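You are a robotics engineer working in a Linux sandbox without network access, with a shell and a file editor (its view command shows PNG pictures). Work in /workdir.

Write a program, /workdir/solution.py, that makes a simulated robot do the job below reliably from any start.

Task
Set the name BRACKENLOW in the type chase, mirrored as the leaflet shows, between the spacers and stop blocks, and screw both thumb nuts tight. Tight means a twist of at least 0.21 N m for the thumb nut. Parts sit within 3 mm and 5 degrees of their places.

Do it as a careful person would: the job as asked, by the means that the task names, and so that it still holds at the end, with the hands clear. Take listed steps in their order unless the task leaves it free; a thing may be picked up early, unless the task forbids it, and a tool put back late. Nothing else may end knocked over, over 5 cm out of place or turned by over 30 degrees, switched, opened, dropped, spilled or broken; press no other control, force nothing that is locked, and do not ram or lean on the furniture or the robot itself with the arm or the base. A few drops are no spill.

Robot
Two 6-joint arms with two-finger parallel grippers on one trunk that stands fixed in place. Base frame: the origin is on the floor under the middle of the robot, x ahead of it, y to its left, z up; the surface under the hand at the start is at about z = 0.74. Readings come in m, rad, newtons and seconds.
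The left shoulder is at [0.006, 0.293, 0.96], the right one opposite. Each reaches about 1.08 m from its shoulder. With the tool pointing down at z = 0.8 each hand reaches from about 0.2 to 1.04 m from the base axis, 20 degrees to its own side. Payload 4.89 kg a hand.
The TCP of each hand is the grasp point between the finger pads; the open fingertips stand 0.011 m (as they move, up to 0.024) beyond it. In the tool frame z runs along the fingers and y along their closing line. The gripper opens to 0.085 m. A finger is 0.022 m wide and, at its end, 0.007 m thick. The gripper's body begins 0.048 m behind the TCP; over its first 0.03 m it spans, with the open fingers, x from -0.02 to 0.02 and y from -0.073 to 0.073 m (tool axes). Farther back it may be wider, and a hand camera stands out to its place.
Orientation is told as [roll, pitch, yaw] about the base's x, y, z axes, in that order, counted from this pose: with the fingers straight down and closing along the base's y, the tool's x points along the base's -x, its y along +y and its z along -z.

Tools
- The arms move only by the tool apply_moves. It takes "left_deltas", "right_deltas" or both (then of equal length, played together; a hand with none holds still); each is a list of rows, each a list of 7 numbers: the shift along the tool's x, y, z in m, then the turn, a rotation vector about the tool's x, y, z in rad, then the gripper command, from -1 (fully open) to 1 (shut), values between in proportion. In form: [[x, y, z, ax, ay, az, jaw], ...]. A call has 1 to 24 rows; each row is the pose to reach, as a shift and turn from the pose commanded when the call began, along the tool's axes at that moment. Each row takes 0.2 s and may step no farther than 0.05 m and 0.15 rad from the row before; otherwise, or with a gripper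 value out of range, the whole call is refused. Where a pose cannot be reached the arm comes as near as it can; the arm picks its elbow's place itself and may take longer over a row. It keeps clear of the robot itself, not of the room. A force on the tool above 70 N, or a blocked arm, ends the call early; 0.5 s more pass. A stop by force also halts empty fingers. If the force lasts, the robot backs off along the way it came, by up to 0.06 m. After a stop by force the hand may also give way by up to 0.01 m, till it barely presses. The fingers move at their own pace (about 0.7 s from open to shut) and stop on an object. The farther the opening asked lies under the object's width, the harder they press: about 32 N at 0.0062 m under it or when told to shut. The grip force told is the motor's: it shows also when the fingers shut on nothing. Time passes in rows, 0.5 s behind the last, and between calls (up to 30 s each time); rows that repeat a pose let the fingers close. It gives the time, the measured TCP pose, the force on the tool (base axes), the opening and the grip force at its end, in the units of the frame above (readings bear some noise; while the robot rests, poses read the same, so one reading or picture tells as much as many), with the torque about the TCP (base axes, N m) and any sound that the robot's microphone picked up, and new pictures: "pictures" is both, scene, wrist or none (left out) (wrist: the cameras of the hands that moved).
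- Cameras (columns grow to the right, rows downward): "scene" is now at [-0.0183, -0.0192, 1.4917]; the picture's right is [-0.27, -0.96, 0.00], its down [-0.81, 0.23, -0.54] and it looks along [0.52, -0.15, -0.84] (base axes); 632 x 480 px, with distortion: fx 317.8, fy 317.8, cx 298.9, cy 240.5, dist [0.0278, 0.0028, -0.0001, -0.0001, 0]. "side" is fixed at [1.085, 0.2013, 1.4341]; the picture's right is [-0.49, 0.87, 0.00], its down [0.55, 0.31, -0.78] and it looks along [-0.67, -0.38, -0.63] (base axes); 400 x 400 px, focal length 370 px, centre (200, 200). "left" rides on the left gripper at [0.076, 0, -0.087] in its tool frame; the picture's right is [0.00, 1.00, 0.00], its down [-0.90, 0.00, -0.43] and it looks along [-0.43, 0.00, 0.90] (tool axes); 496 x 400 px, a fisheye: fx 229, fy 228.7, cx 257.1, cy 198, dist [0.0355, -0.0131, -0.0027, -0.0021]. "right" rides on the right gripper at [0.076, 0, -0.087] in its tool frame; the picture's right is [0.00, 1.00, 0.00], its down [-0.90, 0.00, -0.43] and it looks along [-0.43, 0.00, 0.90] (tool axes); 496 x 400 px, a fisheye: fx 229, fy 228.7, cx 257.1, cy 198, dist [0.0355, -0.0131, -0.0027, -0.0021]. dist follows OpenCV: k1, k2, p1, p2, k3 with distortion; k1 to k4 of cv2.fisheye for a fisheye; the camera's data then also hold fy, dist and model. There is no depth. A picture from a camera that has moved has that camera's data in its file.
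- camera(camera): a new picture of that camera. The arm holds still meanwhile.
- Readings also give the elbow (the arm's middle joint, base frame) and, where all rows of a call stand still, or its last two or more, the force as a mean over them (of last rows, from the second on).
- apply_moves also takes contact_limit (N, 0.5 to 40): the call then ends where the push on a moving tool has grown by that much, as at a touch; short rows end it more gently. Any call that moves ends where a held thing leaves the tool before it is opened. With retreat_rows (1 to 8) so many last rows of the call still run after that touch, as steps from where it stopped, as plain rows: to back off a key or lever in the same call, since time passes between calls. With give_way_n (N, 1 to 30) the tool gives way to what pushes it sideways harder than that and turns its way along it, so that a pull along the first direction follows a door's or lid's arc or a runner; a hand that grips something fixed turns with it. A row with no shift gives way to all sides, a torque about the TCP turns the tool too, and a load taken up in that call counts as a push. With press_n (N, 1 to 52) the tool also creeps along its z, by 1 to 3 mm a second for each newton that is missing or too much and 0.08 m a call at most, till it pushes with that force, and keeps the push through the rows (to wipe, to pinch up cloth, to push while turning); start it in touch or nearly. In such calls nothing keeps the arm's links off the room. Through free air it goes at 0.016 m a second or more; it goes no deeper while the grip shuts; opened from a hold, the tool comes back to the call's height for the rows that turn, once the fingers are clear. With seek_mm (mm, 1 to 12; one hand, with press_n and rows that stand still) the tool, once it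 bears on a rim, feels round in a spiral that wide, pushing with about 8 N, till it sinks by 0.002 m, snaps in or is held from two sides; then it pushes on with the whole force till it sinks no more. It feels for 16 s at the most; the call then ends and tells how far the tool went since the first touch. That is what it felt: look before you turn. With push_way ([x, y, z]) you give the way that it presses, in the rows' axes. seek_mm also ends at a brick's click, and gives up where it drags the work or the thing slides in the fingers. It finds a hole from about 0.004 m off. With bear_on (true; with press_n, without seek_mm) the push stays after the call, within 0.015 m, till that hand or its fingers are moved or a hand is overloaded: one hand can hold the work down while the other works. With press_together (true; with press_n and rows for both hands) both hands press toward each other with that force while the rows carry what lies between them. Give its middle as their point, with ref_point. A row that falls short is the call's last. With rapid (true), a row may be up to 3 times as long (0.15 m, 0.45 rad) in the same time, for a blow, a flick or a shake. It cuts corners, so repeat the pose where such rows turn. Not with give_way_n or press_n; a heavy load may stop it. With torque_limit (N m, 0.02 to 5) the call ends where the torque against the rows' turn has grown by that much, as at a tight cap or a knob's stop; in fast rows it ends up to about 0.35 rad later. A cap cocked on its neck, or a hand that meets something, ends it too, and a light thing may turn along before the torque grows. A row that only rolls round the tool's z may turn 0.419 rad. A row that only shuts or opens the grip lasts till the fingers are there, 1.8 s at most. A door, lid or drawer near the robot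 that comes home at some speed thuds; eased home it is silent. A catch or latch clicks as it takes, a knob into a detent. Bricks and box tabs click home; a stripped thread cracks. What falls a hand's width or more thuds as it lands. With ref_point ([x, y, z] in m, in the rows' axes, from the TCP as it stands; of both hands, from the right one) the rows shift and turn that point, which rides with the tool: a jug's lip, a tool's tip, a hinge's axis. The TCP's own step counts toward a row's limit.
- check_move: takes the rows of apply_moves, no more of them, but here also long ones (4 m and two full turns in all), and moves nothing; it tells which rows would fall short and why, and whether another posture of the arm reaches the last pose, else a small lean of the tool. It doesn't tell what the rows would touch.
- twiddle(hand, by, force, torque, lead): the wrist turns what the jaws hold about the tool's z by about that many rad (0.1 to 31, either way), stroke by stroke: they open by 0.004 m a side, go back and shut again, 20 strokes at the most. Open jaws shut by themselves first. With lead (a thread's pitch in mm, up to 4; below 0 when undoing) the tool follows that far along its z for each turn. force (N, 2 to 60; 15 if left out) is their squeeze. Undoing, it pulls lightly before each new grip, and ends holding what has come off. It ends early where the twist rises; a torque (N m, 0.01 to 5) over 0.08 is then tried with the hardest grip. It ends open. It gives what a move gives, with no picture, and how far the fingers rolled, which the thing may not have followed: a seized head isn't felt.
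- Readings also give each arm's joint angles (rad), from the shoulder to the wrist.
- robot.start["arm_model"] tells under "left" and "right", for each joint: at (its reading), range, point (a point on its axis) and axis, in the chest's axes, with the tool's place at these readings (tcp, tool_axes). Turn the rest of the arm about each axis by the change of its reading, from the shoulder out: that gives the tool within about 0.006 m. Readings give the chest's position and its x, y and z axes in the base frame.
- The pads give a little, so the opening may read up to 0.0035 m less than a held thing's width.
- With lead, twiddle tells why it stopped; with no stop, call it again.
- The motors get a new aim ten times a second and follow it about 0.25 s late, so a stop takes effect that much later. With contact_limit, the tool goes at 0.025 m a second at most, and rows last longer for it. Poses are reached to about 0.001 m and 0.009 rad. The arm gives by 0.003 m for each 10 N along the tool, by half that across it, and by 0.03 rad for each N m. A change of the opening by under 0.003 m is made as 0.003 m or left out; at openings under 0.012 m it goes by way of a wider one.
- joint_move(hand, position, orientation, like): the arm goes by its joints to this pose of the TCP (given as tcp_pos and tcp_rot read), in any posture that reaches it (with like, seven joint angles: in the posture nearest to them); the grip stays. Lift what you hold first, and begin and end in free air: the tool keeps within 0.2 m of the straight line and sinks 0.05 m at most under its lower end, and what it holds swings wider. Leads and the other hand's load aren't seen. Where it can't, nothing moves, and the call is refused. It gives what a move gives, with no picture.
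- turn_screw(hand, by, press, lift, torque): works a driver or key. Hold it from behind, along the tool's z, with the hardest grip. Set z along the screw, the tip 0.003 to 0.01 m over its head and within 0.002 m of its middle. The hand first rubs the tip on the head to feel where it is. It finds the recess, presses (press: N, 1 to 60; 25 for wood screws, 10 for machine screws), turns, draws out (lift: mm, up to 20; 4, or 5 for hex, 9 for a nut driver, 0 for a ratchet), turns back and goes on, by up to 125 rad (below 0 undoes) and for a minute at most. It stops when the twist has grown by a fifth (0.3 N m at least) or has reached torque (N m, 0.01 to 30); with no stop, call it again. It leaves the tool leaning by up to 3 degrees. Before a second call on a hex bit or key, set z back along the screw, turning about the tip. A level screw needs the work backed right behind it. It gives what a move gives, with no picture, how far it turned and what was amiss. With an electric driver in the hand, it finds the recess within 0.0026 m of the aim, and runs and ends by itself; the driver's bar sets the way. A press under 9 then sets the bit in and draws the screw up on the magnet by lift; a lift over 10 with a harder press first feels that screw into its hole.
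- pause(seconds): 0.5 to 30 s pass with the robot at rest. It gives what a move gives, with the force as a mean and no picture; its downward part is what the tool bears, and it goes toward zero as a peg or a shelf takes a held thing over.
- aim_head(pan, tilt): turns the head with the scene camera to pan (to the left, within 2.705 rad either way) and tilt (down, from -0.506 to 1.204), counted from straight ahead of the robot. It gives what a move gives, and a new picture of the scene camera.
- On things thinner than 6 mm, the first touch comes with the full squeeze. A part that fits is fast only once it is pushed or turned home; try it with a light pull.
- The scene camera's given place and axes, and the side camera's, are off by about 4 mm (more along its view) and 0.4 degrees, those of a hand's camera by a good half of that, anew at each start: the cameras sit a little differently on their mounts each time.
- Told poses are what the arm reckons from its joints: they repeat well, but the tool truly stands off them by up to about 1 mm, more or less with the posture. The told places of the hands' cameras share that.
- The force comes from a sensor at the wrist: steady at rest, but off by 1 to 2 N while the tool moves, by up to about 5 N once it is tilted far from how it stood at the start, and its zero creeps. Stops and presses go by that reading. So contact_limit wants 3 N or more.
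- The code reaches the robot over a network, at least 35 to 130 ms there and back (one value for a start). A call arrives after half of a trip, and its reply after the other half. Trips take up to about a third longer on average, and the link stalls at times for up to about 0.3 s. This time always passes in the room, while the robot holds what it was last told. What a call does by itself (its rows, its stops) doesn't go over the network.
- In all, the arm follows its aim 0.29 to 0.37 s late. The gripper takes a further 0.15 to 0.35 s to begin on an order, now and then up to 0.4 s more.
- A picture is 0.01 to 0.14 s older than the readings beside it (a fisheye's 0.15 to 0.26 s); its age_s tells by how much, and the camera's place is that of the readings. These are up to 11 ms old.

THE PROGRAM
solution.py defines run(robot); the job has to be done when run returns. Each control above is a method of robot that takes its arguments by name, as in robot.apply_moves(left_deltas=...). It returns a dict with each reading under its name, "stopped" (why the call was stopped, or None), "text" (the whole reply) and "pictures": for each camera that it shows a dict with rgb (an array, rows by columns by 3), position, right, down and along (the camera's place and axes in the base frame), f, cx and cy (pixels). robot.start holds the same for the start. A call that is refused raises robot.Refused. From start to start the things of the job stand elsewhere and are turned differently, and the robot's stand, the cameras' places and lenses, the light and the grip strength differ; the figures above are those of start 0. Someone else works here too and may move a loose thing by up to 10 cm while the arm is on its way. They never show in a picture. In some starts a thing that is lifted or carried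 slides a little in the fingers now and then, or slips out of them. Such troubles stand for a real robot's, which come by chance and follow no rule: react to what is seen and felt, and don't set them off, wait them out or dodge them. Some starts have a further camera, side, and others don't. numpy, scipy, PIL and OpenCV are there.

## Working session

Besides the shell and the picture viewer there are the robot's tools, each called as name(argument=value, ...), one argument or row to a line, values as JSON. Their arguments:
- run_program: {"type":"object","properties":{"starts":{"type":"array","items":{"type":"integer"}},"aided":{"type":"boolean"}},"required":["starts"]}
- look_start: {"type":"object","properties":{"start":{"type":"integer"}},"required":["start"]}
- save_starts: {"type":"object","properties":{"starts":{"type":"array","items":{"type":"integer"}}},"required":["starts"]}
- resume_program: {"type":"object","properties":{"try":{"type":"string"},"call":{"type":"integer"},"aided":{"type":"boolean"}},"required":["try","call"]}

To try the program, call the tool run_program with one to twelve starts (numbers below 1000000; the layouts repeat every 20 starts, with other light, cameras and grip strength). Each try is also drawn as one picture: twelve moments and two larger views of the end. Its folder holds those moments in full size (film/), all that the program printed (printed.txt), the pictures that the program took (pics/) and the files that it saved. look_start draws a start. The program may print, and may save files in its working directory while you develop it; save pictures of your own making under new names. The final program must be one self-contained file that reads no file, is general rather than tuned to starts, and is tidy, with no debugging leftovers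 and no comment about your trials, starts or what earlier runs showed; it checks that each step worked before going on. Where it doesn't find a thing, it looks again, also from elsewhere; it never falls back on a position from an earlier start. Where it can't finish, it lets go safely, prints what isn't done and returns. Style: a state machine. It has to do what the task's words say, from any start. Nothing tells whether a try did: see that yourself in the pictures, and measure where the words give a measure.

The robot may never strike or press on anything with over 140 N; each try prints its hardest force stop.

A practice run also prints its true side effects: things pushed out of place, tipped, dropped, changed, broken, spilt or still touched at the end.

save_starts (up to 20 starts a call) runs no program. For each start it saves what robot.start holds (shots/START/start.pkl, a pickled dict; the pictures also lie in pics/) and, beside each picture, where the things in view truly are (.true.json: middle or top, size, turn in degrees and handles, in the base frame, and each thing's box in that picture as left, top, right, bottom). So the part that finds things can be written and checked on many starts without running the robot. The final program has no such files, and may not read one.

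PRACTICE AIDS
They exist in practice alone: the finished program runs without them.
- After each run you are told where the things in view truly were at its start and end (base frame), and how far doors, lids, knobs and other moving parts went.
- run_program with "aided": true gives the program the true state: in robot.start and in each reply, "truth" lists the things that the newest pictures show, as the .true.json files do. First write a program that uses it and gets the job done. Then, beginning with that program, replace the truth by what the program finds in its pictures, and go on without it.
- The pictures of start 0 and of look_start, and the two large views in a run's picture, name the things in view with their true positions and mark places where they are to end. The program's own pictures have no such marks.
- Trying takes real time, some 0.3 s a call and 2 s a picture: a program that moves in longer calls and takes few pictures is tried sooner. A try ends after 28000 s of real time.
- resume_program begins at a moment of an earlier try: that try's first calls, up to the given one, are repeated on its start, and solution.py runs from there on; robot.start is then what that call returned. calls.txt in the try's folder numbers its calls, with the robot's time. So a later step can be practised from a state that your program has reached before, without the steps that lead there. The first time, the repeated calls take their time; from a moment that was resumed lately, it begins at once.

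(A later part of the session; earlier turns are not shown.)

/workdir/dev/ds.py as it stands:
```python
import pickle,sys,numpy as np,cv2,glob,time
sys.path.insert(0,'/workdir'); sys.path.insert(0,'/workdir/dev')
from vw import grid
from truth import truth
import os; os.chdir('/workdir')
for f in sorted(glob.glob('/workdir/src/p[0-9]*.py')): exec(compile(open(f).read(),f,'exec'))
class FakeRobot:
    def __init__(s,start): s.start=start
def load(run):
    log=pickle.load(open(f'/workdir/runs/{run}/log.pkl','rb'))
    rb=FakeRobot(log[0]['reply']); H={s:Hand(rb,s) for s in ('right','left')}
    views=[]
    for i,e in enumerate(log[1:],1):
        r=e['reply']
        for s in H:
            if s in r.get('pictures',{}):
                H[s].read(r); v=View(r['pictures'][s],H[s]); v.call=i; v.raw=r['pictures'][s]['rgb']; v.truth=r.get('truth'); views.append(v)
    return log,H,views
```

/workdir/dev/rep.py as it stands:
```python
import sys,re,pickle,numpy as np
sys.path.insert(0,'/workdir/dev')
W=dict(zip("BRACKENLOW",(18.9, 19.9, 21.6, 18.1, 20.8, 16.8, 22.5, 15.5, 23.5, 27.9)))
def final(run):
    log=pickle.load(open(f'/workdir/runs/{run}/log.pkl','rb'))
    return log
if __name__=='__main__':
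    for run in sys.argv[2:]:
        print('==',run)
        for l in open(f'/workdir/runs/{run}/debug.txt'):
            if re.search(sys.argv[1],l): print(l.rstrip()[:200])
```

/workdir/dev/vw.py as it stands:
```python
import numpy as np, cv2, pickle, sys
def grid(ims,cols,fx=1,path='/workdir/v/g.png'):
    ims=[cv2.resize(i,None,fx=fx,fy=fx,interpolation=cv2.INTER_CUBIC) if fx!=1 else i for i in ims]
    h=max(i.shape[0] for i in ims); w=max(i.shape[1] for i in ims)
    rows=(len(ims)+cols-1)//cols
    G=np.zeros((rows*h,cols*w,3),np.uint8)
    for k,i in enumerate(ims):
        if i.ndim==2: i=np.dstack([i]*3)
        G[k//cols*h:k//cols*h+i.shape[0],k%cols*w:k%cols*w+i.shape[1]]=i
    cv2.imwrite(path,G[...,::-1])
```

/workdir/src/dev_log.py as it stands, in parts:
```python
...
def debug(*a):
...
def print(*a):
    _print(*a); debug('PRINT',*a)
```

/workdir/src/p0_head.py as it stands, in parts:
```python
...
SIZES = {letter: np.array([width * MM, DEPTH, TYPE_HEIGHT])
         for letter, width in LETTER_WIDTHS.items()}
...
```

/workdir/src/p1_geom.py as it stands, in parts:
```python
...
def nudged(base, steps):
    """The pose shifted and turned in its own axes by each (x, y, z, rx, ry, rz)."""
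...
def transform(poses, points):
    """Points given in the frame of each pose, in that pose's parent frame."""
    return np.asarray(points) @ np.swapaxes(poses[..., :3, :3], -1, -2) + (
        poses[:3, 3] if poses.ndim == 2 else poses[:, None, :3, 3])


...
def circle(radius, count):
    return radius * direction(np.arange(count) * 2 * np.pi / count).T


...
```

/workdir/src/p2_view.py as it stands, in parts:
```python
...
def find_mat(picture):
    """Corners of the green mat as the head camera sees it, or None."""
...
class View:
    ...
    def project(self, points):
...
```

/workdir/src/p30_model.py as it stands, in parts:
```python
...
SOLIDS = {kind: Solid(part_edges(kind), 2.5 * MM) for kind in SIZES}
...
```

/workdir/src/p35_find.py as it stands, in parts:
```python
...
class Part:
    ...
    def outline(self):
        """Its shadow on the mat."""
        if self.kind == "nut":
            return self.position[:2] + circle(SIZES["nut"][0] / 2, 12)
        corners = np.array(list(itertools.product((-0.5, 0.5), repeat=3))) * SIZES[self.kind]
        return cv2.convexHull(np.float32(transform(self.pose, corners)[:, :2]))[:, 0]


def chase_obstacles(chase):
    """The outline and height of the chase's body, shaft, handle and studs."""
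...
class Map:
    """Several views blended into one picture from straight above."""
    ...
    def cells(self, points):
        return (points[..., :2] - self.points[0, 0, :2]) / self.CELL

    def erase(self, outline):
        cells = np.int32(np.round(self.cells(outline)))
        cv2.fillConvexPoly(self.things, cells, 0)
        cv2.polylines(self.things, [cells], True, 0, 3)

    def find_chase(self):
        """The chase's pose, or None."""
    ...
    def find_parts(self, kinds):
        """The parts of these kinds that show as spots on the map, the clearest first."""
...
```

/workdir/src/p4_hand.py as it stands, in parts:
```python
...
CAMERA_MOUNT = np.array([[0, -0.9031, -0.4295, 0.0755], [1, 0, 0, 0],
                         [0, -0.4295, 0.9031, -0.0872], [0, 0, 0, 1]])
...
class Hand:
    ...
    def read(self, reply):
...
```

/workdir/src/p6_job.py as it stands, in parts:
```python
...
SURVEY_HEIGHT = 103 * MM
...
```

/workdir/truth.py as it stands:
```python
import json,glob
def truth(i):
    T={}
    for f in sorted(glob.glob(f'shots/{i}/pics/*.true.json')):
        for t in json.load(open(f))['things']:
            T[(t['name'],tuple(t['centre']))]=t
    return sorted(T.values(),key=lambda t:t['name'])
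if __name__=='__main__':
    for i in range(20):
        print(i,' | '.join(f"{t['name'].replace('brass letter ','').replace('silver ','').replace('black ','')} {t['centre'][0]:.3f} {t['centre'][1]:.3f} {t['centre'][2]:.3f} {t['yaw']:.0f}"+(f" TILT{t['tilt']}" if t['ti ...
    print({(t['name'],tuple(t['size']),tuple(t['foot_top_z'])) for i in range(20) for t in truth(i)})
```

```bash
cd /workdir
python dev/rep.py 'PRINT|stopped at|seek|again|calibrated' 013_start{1,2,4,5,7,8,9,12,14} | grep -v cpu
```

```text
== 013_start1
#25 calibrated right 0.1075 0.7433 [1.3 -1.3 -1.1 | -6 -1 0]
#36 stopped at 0.0180 [0.3, -0.3, 0.0] [0.05, 0.01, 0.03]
#37 seek stopped in row 3 (right hand): it sank and bears again, or is held from two sides; the commanded pose is now the measured one 0.0080 [132.5 -0.5 20.1 | -2 -3 -4]
#52 stopped at 0.0179 [0.3, -0.2, 0.0] [0.0, 0.08, 0.01]
#53 seek stopped in row 3 (right hand): it sank and bears again, or is held from two sides; the commanded pose is now the measured one 0.0082 [-132.4 -0.1 20.3 | 7 -0 -4]
#139 PRINT pick: the right hand's move ended early: stopped in row 4 (right hand): the held thing left the tool; the commanded pose is now the measured one
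#151 PRINT choose: no loose E is to be seen
#162 PRINT choose: no loose E is to be seen
#173 PRINT choose: no loose E is to be seen
#174 PRINT Not done: E, K, C, A, R, B, spacer, nut, nut
== 013_start2
#20 PRINT survey: the mat is not where it should be felt
#39 PRINT survey: the mat is not where it should be felt
#58 PRINT survey: the mat is not where it should be felt
#82 calibrated right 0.1597 0.7433 [-0.1 -1.3 5.2 | -1 7 -2]
#327 calibrated left 0.1079 0.7433 [-1.1 -1.8 -2.8 | -9 -2 2]
#339 seek stopped in row 3 (left hand): it sank and bears again, or is held from two sides; the commanded pose is now the measured one 0.0390 [-133.0 -0.0 46.7 | 14 -1 1404]
#352 PRINT The name is set and locked.
== 013_start4
#25 calibrated right 0.0953 0.7429 [-1.7 0.5 0.1 | -3 2 -0]
#36 stopped at 0.0179 [0.2, -0.4, 1.3] [0.05, 0.03, 0.02]
#37 seek stopped in row 3 (right hand): it sank and bears again, or is held from two sides; the commanded pose is now the measured one 0.0080 [132.4 -0.5 20.0 | 1 -0 -5]
#56 calibrated left 0.0567 0.7434 [0.0 -0.9 3.1 | -6 4 4]
#67 stopped at 0.0180 [0.0, 0.8, 0.3] [-0.12, 0.02, 0.01]
#68 seek stopped in row 3 (left hand): it sank and bears again, or is held from two sides; the commanded pose is now the measured one 0.0080 [-132.5 -0.5 20.0 | 2 -1 3]
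#82 PRINT pick: the right hand's move ended early: stopped in row 4 (right hand): the held thing left the tool; the commanded pose is now the measured one
#133 PRINT carry: the right hand's move ended early: stopped in row 8 (right hand): the held thing left the tool; the commanded pose is now the measured one
#145 PRINT choose: no loose O is to be seen
#156 PRINT choose: no loose O is to be seen
#157 PRINT Not done: O, L, N, E, K, C, A, R, B, spacer, nut, nut
== 013_start5
#25 calibrated right 0.1031 0.7432 [1.0 1.2 -1.0 | -4 -2 -4]
#36 stopped at 0.0180 [0.1, 0.5, 1.3] [-0.11, 0.04, 0.0]
#37 seek stopped in row 3 (right hand): it sank and bears again, or is held from two sides; the commanded pose is now the measured one 0.0081 [132.3 0.2 20.1 | 0 0 4]
#52 stopped at 0.0174 [0.7, 0.6, -1.0] [-0.06, 0.02, -0.01]
#53 seek stopped in row 3 (right hand): it sank and bears again, or is held from two sides; the commanded pose is now the measured one 0.0079 [-131.8 0.4 20.1 | -9 5 -12]
#123 PRINT pick: the fingers met something on the way to the N
#250 PRINT pick: the right hand's move ended early: stopped in row 4 (right hand): the held thing left the tool; the commanded pose is now the measured one
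#269 PRINT pick: the fingers did not close on the spacer
#288 PRINT pick: the fingers did not close on the spacer
#289 PRINT Not done: spacer, nut, nut
== 013_start7
#25 calibrated right 0.0758 0.7433 [-0.1 0.1 -0.0 | -6 2 -5]
#51 stopped at 0.0178 [-0.1, -0.7, 1.0] [0.08, 0.0, -0.01]
#52 seek stopped in row 3 (right hand): it sank and bears again, or is held from two sides; the commanded pose is now the measured one 0.0080 [-132.2 -0.1 20.1 | -2 -3 -3]
#155 PRINT pick: the right hand's move ended early: stopped in row 4 (right hand): the held thing left the tool; the commanded pose is now the measured one
#206 PRINT pick: the right hand's move ended early: stopped in row 4 (right hand): the held thing left the tool; the commanded pose is now the measured one
#258 PRINT slid B
#303 seek stopped in row 3 (right hand): it sank and bears again, or is held from two sides; the commanded pose is now the measured one 0.0391 [132.5 -0.6 46.8 | 8 -6 1140]
#330 calibrated left 0.1026 0.7427 [1.6 -0.5 -7.3 | -6 -5 3]
#353 PRINT The name is set and locked.
== 013_start8
#25 calibrated right 0.1151 0.7427 [2.2 1.6 -8.2 | -6 5 5]
#48 stopped at 0.0295 [0.5, 0.0, 1.4] [0.0, 0.04, 0.01]
#48 PRINT insert: the block does not go into the chase
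#83 calibrated left 0.0789 0.7433 [-1.7 -1.5 -1.6 | -4 0 -3]
#94 stopped at 0.0302 [0.0, -0.4, 1.3] [0.09, 0.03, 0.01]
#94 PRINT insert: the block does not go into the chase
#255 stopped at 0.0162 [0.3, -0.3, -1.0] [0.08, 0.06, 0.0]
#256 seek stopped in row 3 (left hand): it sank and bears again, or is held from two sides; the commanded pose is now the measured one 0.0079 [-59.5 0.4 19.8 | 2 -22 -3121]
#358 PRINT The name is set and locked.
== 013_start9
#25 calibrated right 0.1340 0.7432 [-0.4 0.8 -7.7 | -7 4 -0]
#62 stopped at 0.0180 [0.3, -0.5, -0.2] [0.07, 0.0, 0.01]
#63 seek stopped in row 3 (right hand): it sank and bears again, or is held from two sides; the commanded pose is now the measured one 0.0080 [-131.1 -0.3 20.0 | -0 0 -7]
#68 PRINT look_at_part: the spacer is no longer where it was
#211 PRINT pick: the right hand's move ended early: stopped in row 4 (right hand): the held thing left the tool; the commanded pose is now the measured one
#291 chase again 0.6932 [0.3 0.9 0.0 | 0 0 4]
#320 calibrated left 0.0862 0.7433 [-0.1 0.8 -0.5 | -7 1 -3]
#343 PRINT The name is set and locked.
== 013_start12
#25 calibrated right 0.1180 0.7435 [0.0 -0.3 1.9 | -7 -0 6]
#37 stopped at 0.0177 [-0.1, -0.3, 1.2] [0.04, 0.01, 0.01]
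#38 seek stopped in row 3 (right hand): it sank and bears again, or is held from two sides; the commanded pose is now the measured one 0.0078 [132.8 -0.0 19.9 | -2 4 -2]
#53 stopped at 0.0177 [0.8, -0.1, 0.7] [0.04, 0.04, -0.01]
#54 seek stopped in row 3 (right hand): it sank and bears again, or is held from two sides; the commanded pose is now the measured one 0.0078 [-132.5 -0.1 19.9 | 2 2 2]
#81 PRINT pick: the right hand's move ended early: stopped in row 4 (right hand): the held thing left the tool; the commanded pose is now the measured one
#161 PRINT carry: the right hand's move ended early: stopped in row 6 (right hand): the held thing left the tool; the commanded pose is now the measured one
#210 PRINT pick: the right hand's move ended early: stopped in row 4 (right hand): the held thing left the tool; the commanded pose is now the measured one
#246 PRINT slid A
#348 calibrated left 0.0905 0.7434 [2.0 -4.4 0.1 | -5 -0 3]
#357 chase again 0.6883 [-0.5 -1.5 0.0 | 0 0 1]
#372 PRINT The name is set and locked.
== 013_start14
#25 calibrated right 0.0895 0.7426 [-0.4 -1.6 -4.0 | -4 0 2]
#50 stopped at 0.0297 [0.8, 0.0, 0.4] [0.0, 0.08, 0.0]
#50 PRINT insert: the block does not go into the chase
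#66 stopped at 0.0299 [0.4, 0.1, 0.2] [0.01, 0.05, 0.01]
#66 PRINT insert: the block does not go into the chase
#126 PRINT pick: the right hand's move ended early: stopped in row 4 (right hand): the held thing left the tool; the commanded pose is now the measured one
#191 PRINT carry: the right hand's move ended early: stopped in row 8 (right hand): the held thing left the tool; the commanded pose is now the measured one
#192 PRINT Not done: E, K, C, A, R, B, spacer, nut, nut
```

```bash
cd /workdir && python - <<'E'
import re,glob,numpy as np
from collections import defaultdict
D=defaultdict(list)
for f in sorted(glob.glob('runs/013_*/debug.txt')):
    kind=None
    for l in open(f):
        w=l.replace('[',' ').replace(']',' ').replace('|',' ').replace(',',' ').split()
        if w[1]=='look': kind=w[2]; D['look',kind if len(kind)>1 or kind=='O' else 'letter'].append([float(x) for x in w[3:10]])
        k2=kind if kind and (len(kind)>1 or kind=='O') else 'letter'
        if w[1]=='grip': D['grip',k2].append([float(w[2])*1e3])
        if w[1]=='held': D['held',k2].append([float(x) for x in w[2:4]])
        if w[1] in('seat','before'): D[w[1],w[2] if len(w[2])>1 or w[2]=='O' else 'letter'].append([float(x) for x in w[3:10]])
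        if w[1]=='chase' and w[2]!='again': D['chase',''].append([float(x) for x in w[2:9]])
np.set_printoptions(suppress=True,linewidth=200,precision=2)
for k in sorted(D):
    a=np.array(D[k]); a=a[:,[0,1,2,6]] if a.shape[1]>2 else a
    print(k,len(a),'min',a.min(0),'med',np.median(a,0),'max',a.max(0),'sd',a.std(0))
E
python dev/rep.py 'nut down|turned|twiddle|proof' 013_start{2,6,7,8} | cut -c1-170
```

```text
('before', 'O') 11 min [  0.95  -0.3   -0.5  -17.  ] med [ 0.95  0.1  -0.1   1.  ] max [ 0.97  0.7   0.4  46.  ] sd [ 0.01  0.25  0.26 23.21]
('before', 'block') 12 min [  0.63  -1.3   -0.4  -31.  ] med [ 0.66 -0.2  -0.1   4.  ] max [ 0.71  0.7   0.   29.  ] sd [ 0.02  0.56  0.16 16.75]
('before', 'letter') 86 min [  0.88  -0.9   -0.7  -49.  ] med [ 0.93  0.    0.   -0.5 ] max [ 0.97  0.6   0.6  67.  ] sd [ 0.02  0.28  0.32 19.15]
('before', 'spacer') 12 min [  0.61  -1.    -0.6  -24.  ] med [ 0.67 -0.4   0.   -9.  ] max [ 0.72  0.3   0.3  11.  ] sd [0.03 0.3  0.25 8.45]
('chase', '') 324 min [  0.5  -1.4  -1.8 -11. ] med [0.62 0.   0.   0.  ] max [0.75 0.7  1.7  8.  ] sd [0.08 0.23 0.44 2.59]
('grip', 'O') 13 min [25.1] med [25.2] max [25.3] sd [0.07]
('grip', 'block') 31 min [25.1] med [25.2] max [32.] sd [1.99]
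('grip', 'letter') 98 min [25.1] med [25.2] max [25.3] sd [0.07]
('grip', 'nut') 16 min [25.5] med [27.3] max [28.1] sd [0.97]
('grip', 'spacer') 24 min [0.] med [25.2] max [25.3] sd [6.97]
('held', 'O') 11 min [ 0.88 -0.6 ] med [ 0.92 -0.1 ] max [0.94 0.7 ] sd [0.02 0.44]
('held', 'block') 28 min [ 0.55 -0.3 ] med [0.66 0.25] max [0.75 0.6 ] sd [0.04 0.24]
('held', 'letter') 90 min [ 0.42 -0.4 ] med [0.82 0.2 ] max [0.95 2.2 ] sd [0.13 0.42]
('held', 'nut') 16 min [ 0.48 -0.4 ] med [ 0.52 -0.1 ] max [0.55 0.7 ] sd [0.02 0.31]
('held', 'spacer') 20 min [ 0.47 -0.2 ] med [0.57 0.45] max [0.66 1.2 ] sd [0.05 0.35]
('look', 'O') 13 min [  0.91  -0.3   -0.3  -45.  ] med [ 0.94 -0.1   0.1  11.  ] max [  0.96   0.2    0.3  104.  ] sd [ 0.01  0.14  0.18 38.91]
('look', 'block') 31 min [  0.51  -0.2   -1.1  -21.  ] med [0.54 0.4  0.2  4.  ] max [ 0.62  0.8   0.9  47.  ] sd [ 0.03  0.28  0.44 14.45]
('look', 'letter') 99 min [  0.84  -0.6   -1.   -61.  ] med [0.93 0.   0.1  0.  ] max [ 0.96  1.2   0.8  92.  ] sd [ 0.02  0.29  0.3  19.2 ]
('look', 'nut') 16 min [ 0.7 -0.4 -1.   0. ] med [ 0.78 -0.15  0.3   0.  ] max [0.81 1.2  0.8  0.  ] sd [0.03 0.39 0.52 0.  ]
('look', 'spacer') 25 min [  0.07  -3.2   -4.7  -89.  ] med [ 0.7  0.8  0.  -3. ] max [  0.75   1.8    0.7  117.  ] sd [ 0.13  1.11  1.02 40.41]
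('seat', 'O') 11 min [  0.96  -0.6   -0.3  -13.  ] med [ 0.98 -0.1   0.1  12.  ] max [ 0.98  0.5   0.6  94.  ] sd [ 0.01  0.31  0.27 41.02]
('seat', 'block') 24 min [ 0.56 -0.5  -0.6  -8.  ] med [ 0.62 -0.1  -0.2  22.5 ] max [ 0.7  0.5  0.8 60. ] sd [ 0.03  0.26  0.32 17.09]
('seat', 'letter') 88 min [  0.95  -1.5   -0.4  -24.  ] med [0.97 0.   0.2  6.  ] max [ 0.98  1.2   0.7  41.  ] sd [ 0.01  0.47  0.32 13.42]
('seat', 'nut') 16 min [ 0.53 -0.7  -1.7  -1.  ] med [ 0.56 -0.1  -1.    1.  ] max [ 0.66  0.6  -0.1   7.  ] sd [0.03 0.28 0.49 2.08]
('seat', 'spacer') 20 min [  0.68  -1.1   -0.6  -31.  ] med [ 0.72 -0.3   0.1   4.5 ] max [ 0.76  1.    0.5  22.  ] sd [ 0.03  0.6   0.31 14.1 ]
== 013_start2
#300 nut down 0.0392 [0.1, -1.1, 0.2]
#301 turned 0.0385 [-0.3, -0.3, 2.7] [-0.06, 0.09, 0.03]
#302 twiddle None 16.2320 [0.1334, 0.0001, 0.0645] 0.0020
#304 twiddle None 15.7080 [0.1328, -0.0004, 0.0583] 0.0140
#306 twiddle the twist at the wrist rose to the torque asked for 2.4780 [0.1332, -0.0005, 0.0619] -0.0070
#309 proof stopped in row 2 (right hand): the torque grew by the amount asked; the commanded pose is now the measured one -0.0090 [0.07, 0.03, -0.02]
#338 nut down 0.0442 [1.6, 0.6, 0.8]
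#340 turned 0.0384 [-5.2, 0.7, 4.0] [-0.06, 0.1, 0.04]
#341 twiddle None 16.2320 [-0.1331, -0.0002, 0.0637] -0.0050
#343 twiddle None 15.7080 [-0.1327, -0.0005, 0.0586] 0.0040
#345 twiddle the twist at the wrist rose to the torque asked for 2.4780 [-0.1335, -0.0004, 0.0606] -0.0060
#348 proof stopped in row 2 (left hand): the torque grew by the amount asked; the commanded pose is now the measured one -0.0070 [-0.04, 0.09, -0.03]
== 013_start6
#248 nut down 0.0440 [0.0, -0.7, -0.4]
#250 turned 0.0375 [-0.3, -0.8, 2.7] [0.06, 0.0, 0.02]
#251 twiddle None 16.0570 [0.1321, -0.0003, 0.0631] 0.0090
#253 twiddle None 15.7080 [0.1322, -0.0002, 0.0584] 0.0190
#255 twiddle the twist at the wrist rose to the torque asked for 3.1590 [0.1321, -0.0003, 0.0616] 0.0030
#258 proof stopped in row 2 (right hand): the torque grew by the amount asked; the commanded pose is now the measured one -0.0120 [0.06, -0.02, 0.07]
#287 nut down 0.0399 [-0.3, -1.2, 0.1]
#288 turned 0.0390 [-0.6, -0.4, 2.4] [0.13, -0.04, 0.05]
#289 twiddle None 16.2320 [-0.1331, 0.0, 0.0634] -0.0110
#291 twiddle None 15.7080 [-0.1327, -0.0001, 0.0582] -0.0160
#293 twiddle the twist at the wrist rose to the torque asked for 2.4610 [-0.133, 0.0001, 0.0621] 0.0040
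#296 proof stopped in row 2 (left hand): the torque grew by the amount asked; the commanded pose is now the measured one -0.0100 [0.1, -0.04, -0.01]
== 013_start7
#302 nut down 0.0438 [-0.3, 0.3, 0.0]
#304 turned 0.0385 [-1.1, -2.4, 1.4] [-0.06, -0.09, 0.03]
#305 twiddle None 16.2320 [0.1326, -0.0005, 0.0642] 0.0030
#307 twiddle None 15.7080 [0.1324, -0.0005, 0.06] 0.0000
#309 twiddle the twist at the wrist rose to the torque asked for 2.1990 [0.1326, -0.0009, 0.0618] 0.0020
#312 proof stopped in row 2 (right hand): the torque grew by the amount asked; the commanded pose is now the measured one -0.0510 [-0.08, 0.05, -0.42]
#340 nut down 0.0394 [-0.4, 0.9, 1.3]
#341 turned 0.0389 [-0.6, 0.7, 5.8] [0.06, 0.02, 0.01]
#342 twiddle None 16.2320 [-0.1326, 0.0005, 0.0647] -0.0120
#344 twiddle None 15.7080 [-0.1329, 0.0005, 0.0607] -0.0100
#346 twiddle the twist at the wrist rose to the torque asked for 2.4090 [-0.1326, 0.0001, 0.0618] -0.0030
#349 proof stopped in row 2 (left hand): the torque grew by the amount asked; the commanded pose is now the measured one -0.0270 [-0.02, 0.09, -0.29]
== 013_start8
#320 nut down 0.0394 [-0.2, 0.1, 0.8]
#321 turned 0.0387 [-0.5, -2.3, 1.8] [0.01, 0.29, 0.02]
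#322 twiddle None 16.2320 [0.1327, -0.0004, 0.0654] -0.0070
#324 twiddle None 15.7080 [0.1329, -0.0, 0.058] -0.0170
#326 twiddle the twist at the wrist rose to the torque asked for 2.2170 [0.1328, -0.0001, 0.0617] 0.0000
#329 proof stopped in row 2 (right hand): the torque grew by the amount asked; the commanded pose is now the measured one -0.0500 [-0.12, 0.1, -0.46]
#345 nut down 0.0395 [0.0, -1.0, 1.6]
#346 turned 0.0388 [2.5, -1.9, 2.9] [-0.08, 0.07, 0.01]
#347 twiddle None 16.2320 [-0.1328, 0.0006, 0.0626] 0.0050
#349 twiddle None 15.7080 [-0.1324, 0.0002, 0.058] -0.0120
#351 twiddle the twist at the wrist rose to the torque asked for 3.1590 [-0.1329, 0.0006, 0.0617] -0.0050
#354 proof stopped in row 3 (left hand): the torque grew by the amount asked; the commanded pose is now the measured one -0.0480 [0.06, 0.03, -0.49]
```

```bash
cd /workdir && grep -h -B3 "slid" runs/013_*/debug.txt | cut -c1-150; echo; grep -E "held 0\.[0-6]" runs/013_*/debug.txt -B4 | grep -E "look [A-Z] |held 0\.[0-6]" | grep -A1 "look [A-Z]" | grep -v '^--' | cut -c1-170 | head -60; sed -n 1,24p runs/013_start2/calls.txt | cut -c1-200
```

```text
#246 chase 0.7052 [0.0 0.2 0.0 | 0 0 1]
#246 before C 0.8916 [0.4 0.3 19.7 | 0 0 -9]
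#246 held 0.8201 [1.9 0.0 -0.0 | 0 0 0] 0.8629 [-1.7 0.0 5.9 | 0 55 0]
#246 PRINT slid A
--
#258 chase 0.6897 [0.0 0.2 0.0 | 0 0 2]
#258 before R 0.9478 [-0.4 0.1 19.7 | 0 0 -0]
#258 held 0.4227 [2.2 -0.0 -0.0 | 0 -0 -0] 0.6129 [2.2 -0.0 3.9 | -0 186 -0]
#258 PRINT slid B

runs/013_start10/debug.txt-#160 look K 0.9285 [0.0 0.4 0.0 | 0 0 14]
runs/013_start10/debug.txt:#167 held 0.5801 [0.1 0.0 0.0 | 0 0 0] 0.7767 [-1.8 0.0 4.9 | 0 128 0]
runs/013_start10/debug.txt-#175 look C 0.9221 [-0.1 0.0 0.0 | 0 0 33]
runs/013_start10/debug.txt:#182 held 0.6307 [-0.1 -0.0 0.0 | -0 -0 0] 0.7352 [-0.3 -0.0 3.0 | -0 136 0]
runs/013_start10/debug.txt-#222 look B 0.9200 [-0.2 -0.0 0.0 | 0 0 21]
runs/013_start10/debug.txt:#229 held 0.5835 [0.2 0.0 0.0 | 0 -0 -0] 0.6823 [0.2 0.0 1.9 | 0 132 -0]
runs/013_start11/debug.txt-#149 look K 0.9180 [0.2 0.3 0.0 | 0 0 30]
runs/013_start11/debug.txt:#156 held 0.6342 [0.3 0.0 0.0 | 0 -0 -0] 0.8374 [-1.4 -0.0 4.3 | 0 115 -0]
runs/013_start11/debug.txt-#164 look C 0.9214 [0.2 -0.1 0.0 | 0 0 -20]
runs/013_start11/debug.txt:#171 held 0.6256 [-0.1 0.0 0.0 | -0 0 -0] 0.7369 [-0.6 0.0 3.2 | -0 139 -0]
runs/013_start11/debug.txt-#210 look B 0.9190 [0.0 -0.3 0.0 | 0 0 -10]
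runs/013_start11/debug.txt:#217 held 0.5601 [0.3 0.0 0.0 | 0 0 -0] 0.6587 [-2.4 0.0 4.7 | 0 97 0]
runs/013_start12/debug.txt-#189 look K 0.9138 [0.2 0.4 0.0 | 0 0 22]
runs/013_start12/debug.txt:#196 held 0.6133 [0.2 -0.0 0.0 | 0 -0 -0] 0.8261 [-1.9 -0.0 4.9 | 0 112 -0]
runs/013_start12/debug.txt-#223 look C 0.9221 [-0.1 0.3 0.0 | 0 0 -13]
runs/013_start12/debug.txt:#230 held 0.6194 [0.1 0.0 0.0 | -0 -0 -0] 0.7233 [0.5 -0.0 2.3 | 0 148 -0]
runs/013_start12/debug.txt-#283 look B 0.9282 [0.2 -0.0 0.0 | 0 0 1]
runs/013_start12/debug.txt:#290 held 0.6256 [0.5 0.0 0.0 | -0 -0 -0] 0.6851 [-0.1 0.0 2.2 | -0 108 0]
runs/013_start2/debug.txt-#202 look K 0.9230 [-0.0 0.0 0.0 | 0 0 -19]
runs/013_start2/debug.txt:#209 held 0.6271 [0.1 -0.0 0.0 | -0 -0 -0] 0.8144 [-1.7 -0.0 4.2 | -0 120 -0]
runs/013_start2/debug.txt-#217 look C 0.9390 [-0.5 0.3 0.0 | 0 0 9]
runs/013_start2/debug.txt:#224 held 0.5581 [-0.0 0.0 0.0 | -0 0 0] 0.7082 [0.3 0.0 2.4 | -0 152 0]
runs/013_start2/debug.txt-#262 look B 0.9298 [-0.2 0.2 0.0 | 0 0 24]
runs/013_start2/debug.txt:#269 held 0.6159 [0.7 -0.0 -0.0 | -0 0 -0] 0.6682 [-0.4 -0.0 2.5 | 0 94 -0]
runs/013_start5/debug.txt-#152 look E 0.9490 [0.4 -0.5 0.0 | 0 0 10]
runs/013_start5/debug.txt:#159 held 0.6897 [0.8 -0.0 0.0 | -0 -0 -0] 0.8124 [0.1 -0.0 3.1 | -0 128 0]
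runs/013_start5/debug.txt-#167 look K 0.9159 [0.2 -0.2 0.0 | 0 0 -5]
runs/013_start5/debug.txt:#174 held 0.6483 [-0.4 0.0 0.0 | -0 0 -0] 0.8193 [-3.0 0.0 5.5 | -0 114 -0]
runs/013_start5/debug.txt-#182 look C 0.9195 [0.2 0.2 0.0 | 0 0 -28]
runs/013_start5/debug.txt:#189 held 0.6620 [-0.3 0.0 0.0 | -0 -0 0] 0.7183 [-1.9 0.0 4.0 | -0 96 0]
runs/013_start5/debug.txt-#229 look B 0.9245 [0.4 0.1 0.0 | 0 0 20]
runs/013_start5/debug.txt:#236 held 0.6389 [0.4 0.0 0.0 | 0 -0 0] 0.6545 [-1.2 0.0 2.8 | 0 48 -0]
runs/013_start6/debug.txt-#132 look E 0.9219 [-0.0 -0.2 0.0 | 0 0 15]
runs/013_start6/debug.txt:#139 held 0.6734 [0.7 0.0 0.0 | -0 0 -0] 0.8303 [0.2 0.0 3.2 | 0 134 -0]
runs/013_start6/debug.txt-#148 look K 0.9536 [-0.0 0.1 0.0 | 0 0 -9]
runs/013_start6/debug.txt:#155 held 0.5249 [0.4 0.0 0.0 | 0 -0 0] 0.7723 [-1.0 0.0 4.3 | 0 133 -0]
runs/013_start6/debug.txt-#163 look C 0.9061 [-0.6 -0.0 0.0 | 0 0 8]
runs/013_start6/debug.txt:#170 held 0.6600 [0.3 -0.0 -0.0 | 0 -0 -0] 0.7478 [-0.1 -0.0 3.6 | 0 150 0]
runs/013_start6/debug.txt-#210 look B 0.8997 [-0.3 -0.0 0.0 | 0 0 4]
runs/013_start6/debug.txt:#217 held 0.5674 [0.2 0.0 0.0 | -0 0 -0] 0.6329 [-1.3 0.0 3.2 | -0 87 -0]
runs/013_start7/debug.txt-#168 look K 0.9094 [0.4 0.2 0.0 | 0 0 8]
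runs/013_start7/debug.txt:#175 held 0.6261 [0.1 -0.0 0.0 | -0 -0 -0] 0.8073 [-0.4 -0.0 2.7 | -0 137 -0]
runs/013_start7/debug.txt-#185 look C 0.9430 [0.2 -0.1 0.0 | 0 0 7]
runs/013_start7/debug.txt:#192 held 0.6928 [-0.0 0.0 0.0 | 0 0 -0] 0.7656 [-0.3 0.0 2.8 | 0 116 -0]
runs/013_start7/debug.txt-#251 look B 0.9150 [-0.1 -0.1 0.0 | 0 0 -9]
runs/013_start7/debug.txt:#258 held 0.4227 [2.2 -0.0 -0.0 | 0 -0 -0] 0.6129 [2.2 -0.0 3.9 | -0 186 -0]
runs/013_start7/debug.txt-#264 look B 0.9365 [0.2 -0.1 -0.0 | -0 -0 1]
runs/013_start7/debug.txt:#271 held 0.6613 [0.5 -0.0 -0.0 | 0 0 -0] 0.7219 [0.3 0.0 2.0 | 0 118 -0]
runs/013_start8/debug.txt-#196 look E 0.9391 [-0.1 -0.1 0.0 | 0 0 24]
runs/013_start8/debug.txt:#203 held 0.6180 [0.1 0.0 -0.0 | 0 -0 0] 0.8464 [-0.6 -0.0 3.7 | 0 161 -0]
runs/013_start8/debug.txt-#212 look K 0.9486 [0.0 0.1 0.0 | 0 0 -11]
runs/013_start8/debug.txt:#219 held 0.6818 [0.6 -0.0 -0.0 | -0 0 -0] 0.8498 [-2.1 0.0 5.3 | -0 79 0]
runs/013_start8/debug.txt-#227 look C 0.9209 [-0.4 0.0 0.0 | 0 0 64]
runs/013_start8/debug.txt:#234 held 0.5971 [0.9 0.0 0.0 | 0 0 -0] 0.7395 [3.9 0.0 -0.3 | -0 205 -0]
runs/013_start8/debug.txt-#281 look B 0.9282 [0.0 -0.3 0.0 | 0 0 -42]
runs/013_start8/debug.txt:#288 held 0.5966 [0.4 0.0 -0.0 | -0 -0 -0] 0.6967 [-0.3 0.0 2.9 | -0 121 -0]
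runs/013_start9/debug.txt-#173 look K 0.9325 [-0.1 -0.1 0.0 | 0 0 -5]
runs/013_start9/debug.txt:#180 held 0.5931 [0.6 0.0 0.0 | 0 0 0] 0.7971 [-1.4 0.0 4.8 | -0 126 0]
runs/013_start9/debug.txt-#189 look C 0.8884 [0.1 0.5 0.0 | 0 0 92]
runs/013_start9/debug.txt:#196 held 0.6048 [-0.1 0.0 0.0 | 0 0 0] 0.7066 [-0.6 0.0 4.0 | 0 159 0]
1 1.7 s apply_moves
2 4.0 s apply_moves
3 6.7 s apply_moves
4 7.6 s apply_moves
5 8.5 s apply_moves
6 11.6 s apply_moves
7 13.7 s apply_moves
8 15.8 s apply_moves
9 17.9 s apply_moves
10 20.3 s apply_moves
11 22.4 s apply_moves
12 24.5 s apply_moves
13 26.6 s apply_moves
14 32.1 s apply_moves
15 34.4 s apply_moves
16 37.2 s apply_moves
17 38.3 s apply_moves
18 39.6 s apply_moves
19 40.9 s apply_moves
20 42.6 s apply_moves
21 43.5 s apply_moves
22 44.4 s apply_moves
23 45.3 s apply_moves
24 46.1 s apply_moves
```

```bash
cd /workdir && python - <<'E'
exec(open('/workdir/dev/ds.py').read())
log,H,views=load('013_start2')
for i in range(14,21):
    e=log[i]; r=e['reply']; print(i,{k:(v if 'deltas' not in k else len(v)) for k,v in e['kw'].items()},r['right_tcp_pos'],r['right_ft_force'],r['stopped'])
for i in range(71,78):
    e=log[i]; r=e['reply']; print(i,{k:(v if 'deltas' not in k else len(v)) for k,v in e['kw'].items()},r['right_tcp_pos'],r['right_ft_force'],r['stopped'])
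print(find_mat(log[0]['reply']['pictures']['scene']))
log,H,views=load('013_start5')
for i in range(117,125):
    e=log[i]; r=e['reply']; print(i,{k:(v if 'deltas' not in k else len(v)) for k,v in e['kw'].items()},r['right_tcp_pos'],r['right_ft_force'],r['right_grip_width'],r['stopped'],[ (t['centre'],t['yaw']) for t in r.get('truth') or [] if t['name'][-2:] in(' n',' e',' b')])
E
grep -E "^#1[12][0-9]" runs/013_start5/debug.txt | cut -c1-200
```

```text
14 {'right_deltas': 1} [0.6791, -0.0899, 0.8428] [-0.6, -0.4, -0.3] None
15 {'right_deltas': 8} [0.4215, -0.0978, 0.8298] [0.2, 0.3, -0.1] None
16 {'right_deltas': 12, 'contact_limit': 4} [0.4221, -0.0973, 0.7867] [0.0, -0.7, 0.8] stopped in row 11 (right hand): the force on the tool changed by as much as was asked; the commanded pose now lies on the row's line, as far along as the tool got
17 {'right_deltas': 20, 'contact_limit': 4, 'pictures': 'none'} [0.422, -0.0973, 0.7867] [0.2, -0.6, 0.4] stopped in row 3 (right hand): the force on the tool changed by as much as was asked; the commanded pose now lies on the row's line, as far along as the tool got
18 {'right_deltas': 3, 'press_n': 2} [0.422, -0.0975, 0.7866] [0.0, -0.2, 3.1] None
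19 {'right_deltas': 3} [0.4226, -0.098, 0.8292] [0.3, -0.3, -0.5] None
20 {'right_deltas': 1} [0.4226, -0.098, 0.8292] [0.4, -0.2, -0.5] None
71 {'right_deltas': 1} [0.6794, -0.0898, 0.8433] [0.1, 0.1, -0.5] None
72 {'right_deltas': 7} [0.5222, -0.2482, 0.8305] [-0.3, -0.3, -0.6] None
73 {'right_deltas': 12, 'contact_limit': 4} [0.5228, -0.2482, 0.7725] [-0.1, -0.1, 0.6] None
74 {'right_deltas': 19, 'contact_limit': 4} [0.5225, -0.248, 0.7673] [0.1, -0.6, 0.5] stopped in row 6 (right hand): the force on the tool changed by as much as was asked; the commanded pose now lies on the row's line, as far along as the tool got
75 {'right_deltas': 3, 'press_n': 2} [0.5225, -0.248, 0.7673] [-0.6, -0.8, 3.2] None
76 {'right_deltas': 5} [0.5221, -0.2487, 0.8289] [-0.2, -0.2, -0.5] None
77 {'right_deltas': 1} [0.5222, -0.2488, 0.8291] [-0.1, -0.1, -0.3] None
[[ 2.09999979e-01 -2.98023224e-08]
 [ 2.09999979e-01 -3.35999966e-01]
 [ 6.73999965e-01 -3.35999966e-01]
 [ 6.73999965e-01 -2.98023224e-08]]
117 {'right_deltas': 4} [0.4889, -0.1915, 0.8334] [-0.3, 0.6, -0.8] 0.0332 None [([0.346, -0.088, 0.755], 176.0), ([0.342, -0.132, 0.755], -144.0), ([0.388, -0.061, 0.755], 157.0)]
118 {'right_deltas': 6, 'pictures': 'wrist'} [0.5494, -0.1111, 0.8331] [0.0, 0.4, -0.1] 0.0332 None [([0.346, -0.088, 0.755], 176.0), ([0.342, -0.132, 0.755], -144.0), ([0.388, -0.061, 0.755], 157.0)]
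119 {'right_deltas': 8, 'pictures': 'wrist'} [0.4013, -0.0921, 0.8327] [0.2, 0.6, 0.4] 0.0332 None [([0.346, -0.088, 0.755], 176.0), ([0.342, -0.132, 0.755], -144.0), ([0.388, -0.061, 0.755], 157.0)]
120 {'right_deltas': 1} [0.4013, -0.0921, 0.8327] [0.3, 0.3, 0.1] 0.0364 None [([0.346, -0.088, 0.755], 176.0), ([0.342, -0.132, 0.755], -144.0), ([0.388, -0.061, 0.755], 157.0)]
121 {'right_deltas': 2} [0.3453, -0.0872, 0.8335] [0.7, 0.3, 0.0] 0.0364 None [([0.346, -0.088, 0.755], 176.0), ([0.342, -0.132, 0.755], -144.0), ([0.388, -0.061, 0.755], 157.0)]
122 {'right_deltas': 8, 'contact_limit': 4} [0.3451, -0.087, 0.796] [-0.1, 0.1, 0.6] 0.0364 None [([0.346, -0.088, 0.755], 176.0), ([0.342, -0.132, 0.755], -144.0), ([0.388, -0.061, 0.755], 157.0)]
123 {'right_deltas': 7, 'contact_limit': 4} [0.3452, -0.0868, 0.7811] [0.1, 0.7, 1.2] 0.0364 stopped in row 7 (right hand): the force on the tool changed by as much as was asked; the commanded pose now lies on the row's line, as far along as the tool got [([0.346, -0.088, 0.755], 176.0), ([0.342, -0.132, 0.755], -144.0), ([0.388, -0.061, 0.755], 157.0)]
124 {'right_deltas': 1} [0.3452, -0.0868, 0.7811] [-0.1, 0.7, 0.4] 0.0405 None [([0.346, -0.088, 0.755], 176.0), ([0.342, -0.133, 0.755], -144.0), ([0.388, -0.061, 0.755], 157.0)]
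#111 chase 0.6379 [-0.0 0.2 0.0 | 0 0 2]
#111 before O 0.9481 [0.2 0.3 19.7 | 0 0 13]
#111 held 0.8564 [-0.1 -0.0 -0.0 | -0 -0 -0] 0.8961 [-3.6 -0.0 5.8 | 0 76 -0]
#114 down [-0.2, 0.6, -0.1] [42.1 -0.2 20.3 | -0 -5 -3142]
#115 pushed False 0.0004 [0.0, 0.9, -0.4]
#118 chase 0.5074 [-0.0 -0.2 0.0 | 0 0 -0]
#118 seat L 0.9650 [-0.1 0.3 19.7 | 0 0 -10]
#119 look N 0.9079 [-0.2 0.1 0.0 | 0 0 -2]
#123 PRINT pick: the fingers met something on the way to the N
```

```bash
cd /workdir && cat >> dev/ds.py <<'E'
import re
def calibrated(run,H):
    for l in open(f'/workdir/runs/{run}/debug.txt'):
        m=re.match(r'#\d+ calibrated (\w+) \S+ (\S+) \[(.*)\]',l)
        if m: H[m[1]].mount=nudged(CAMERA_MOUNT,np.array(m[3].replace('|','').split(),float)*1e-3); H[m[1]].mat_height=float(m[2])
def surveys(views):
    out=[]
    for i in range(len(views)-7):
        vs=views[i:i+8]
        if all(abs(v.tool[2,3]-SURVEY_HEIGHT)<0.006 for v in vs) and vs[-1].call-vs[0].call<=8: out.append(vs)
    return out
def draw(v,parts,fx=2,colour=(255,0,0)):
    im=cv2.resize(v.raw,None,fx=fx,fy=fx,interpolation=cv2.INTER_CUBIC)
    for part in parts:
        for p in v.project(transform(part.pose,SOLIDS[part.kind].points)):
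            if np.abs(p).max()<2000: cv2.circle(im,tuple(np.int32(p*fx+(fx-1)/2+0.5)),1,colour,-1)
    return im
E
cat > dev/t10.py <<'E'
exec(open('/workdir/dev/ds.py').read())
ims=[]
for run,k,cal in (('013_start2',0,0),('013_start4',-1,1),('013_start5',-1,1),('013_start1',-1,1)):
    log,H,views=load(run)
    if cal: calibrated(run,H)
    vs=surveys(views)[k]
    mat=find_mat(log[0]['reply']['pictures']['scene'])
    M=Map(vs,mat.mean(0),*(np.ptp(mat,axis=0)/2+0.06))
    ch=M.find_chase()
    t0=M.things.copy()
    for o,_ in chase_obstacles(ch): M.erase(o)
    P=M.find_parts(SIZES)
    print(run,[(p.kind,round(p.match,2)) for p in P])
    im=np.uint8(np.clip(M.rgb,0,255)); im=cv2.resize(im,None,fx=2,fy=2)
    for p in P: cv2.polylines(im,[np.int32(M.cells(p.outline())*2)],True,(255,0,0),1)
    ims+= [im[::-1], cv2.resize(np.uint8(t0*120+M.things*135),None,fx=2,fy=2)[::-1]]
grid(ims,2,0.9)
E
python dev/t10.py
```

```text
013_start2 [('N', 0.92), ('O', 0.93), ('K', 0.93), ('A', 0.92), ('R', 0.92), ('B', 0.89), ('block', 0.44), ('W', 0.93), ('C', 0.9), ('nut', 0.49), ('E', 0.89), ('nut', 0.49), ('L', 0.91), ('block', 0.49)]
013_start4 [('K', 0.9), ('A', 0.95), ('N', 0.96), ('R', 0.9), ('C', 0.88), ('E', 0.94), ('nut', 0.63), ('L', 0.92), ('spacer', 0.61), ('nut', 0.62), ('B', 0.94)]
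013_start5 [('nut', 0.66), ('spacer', 0.48), ('nut', 0.63)]
013_start1 [('K', 0.96), ('nut', 0.74), ('R', 0.94), ('B', 0.96), ('nut', 0.64), ('C', 0.93), ('A', 0.96), ('spacer', 0.64)]
```

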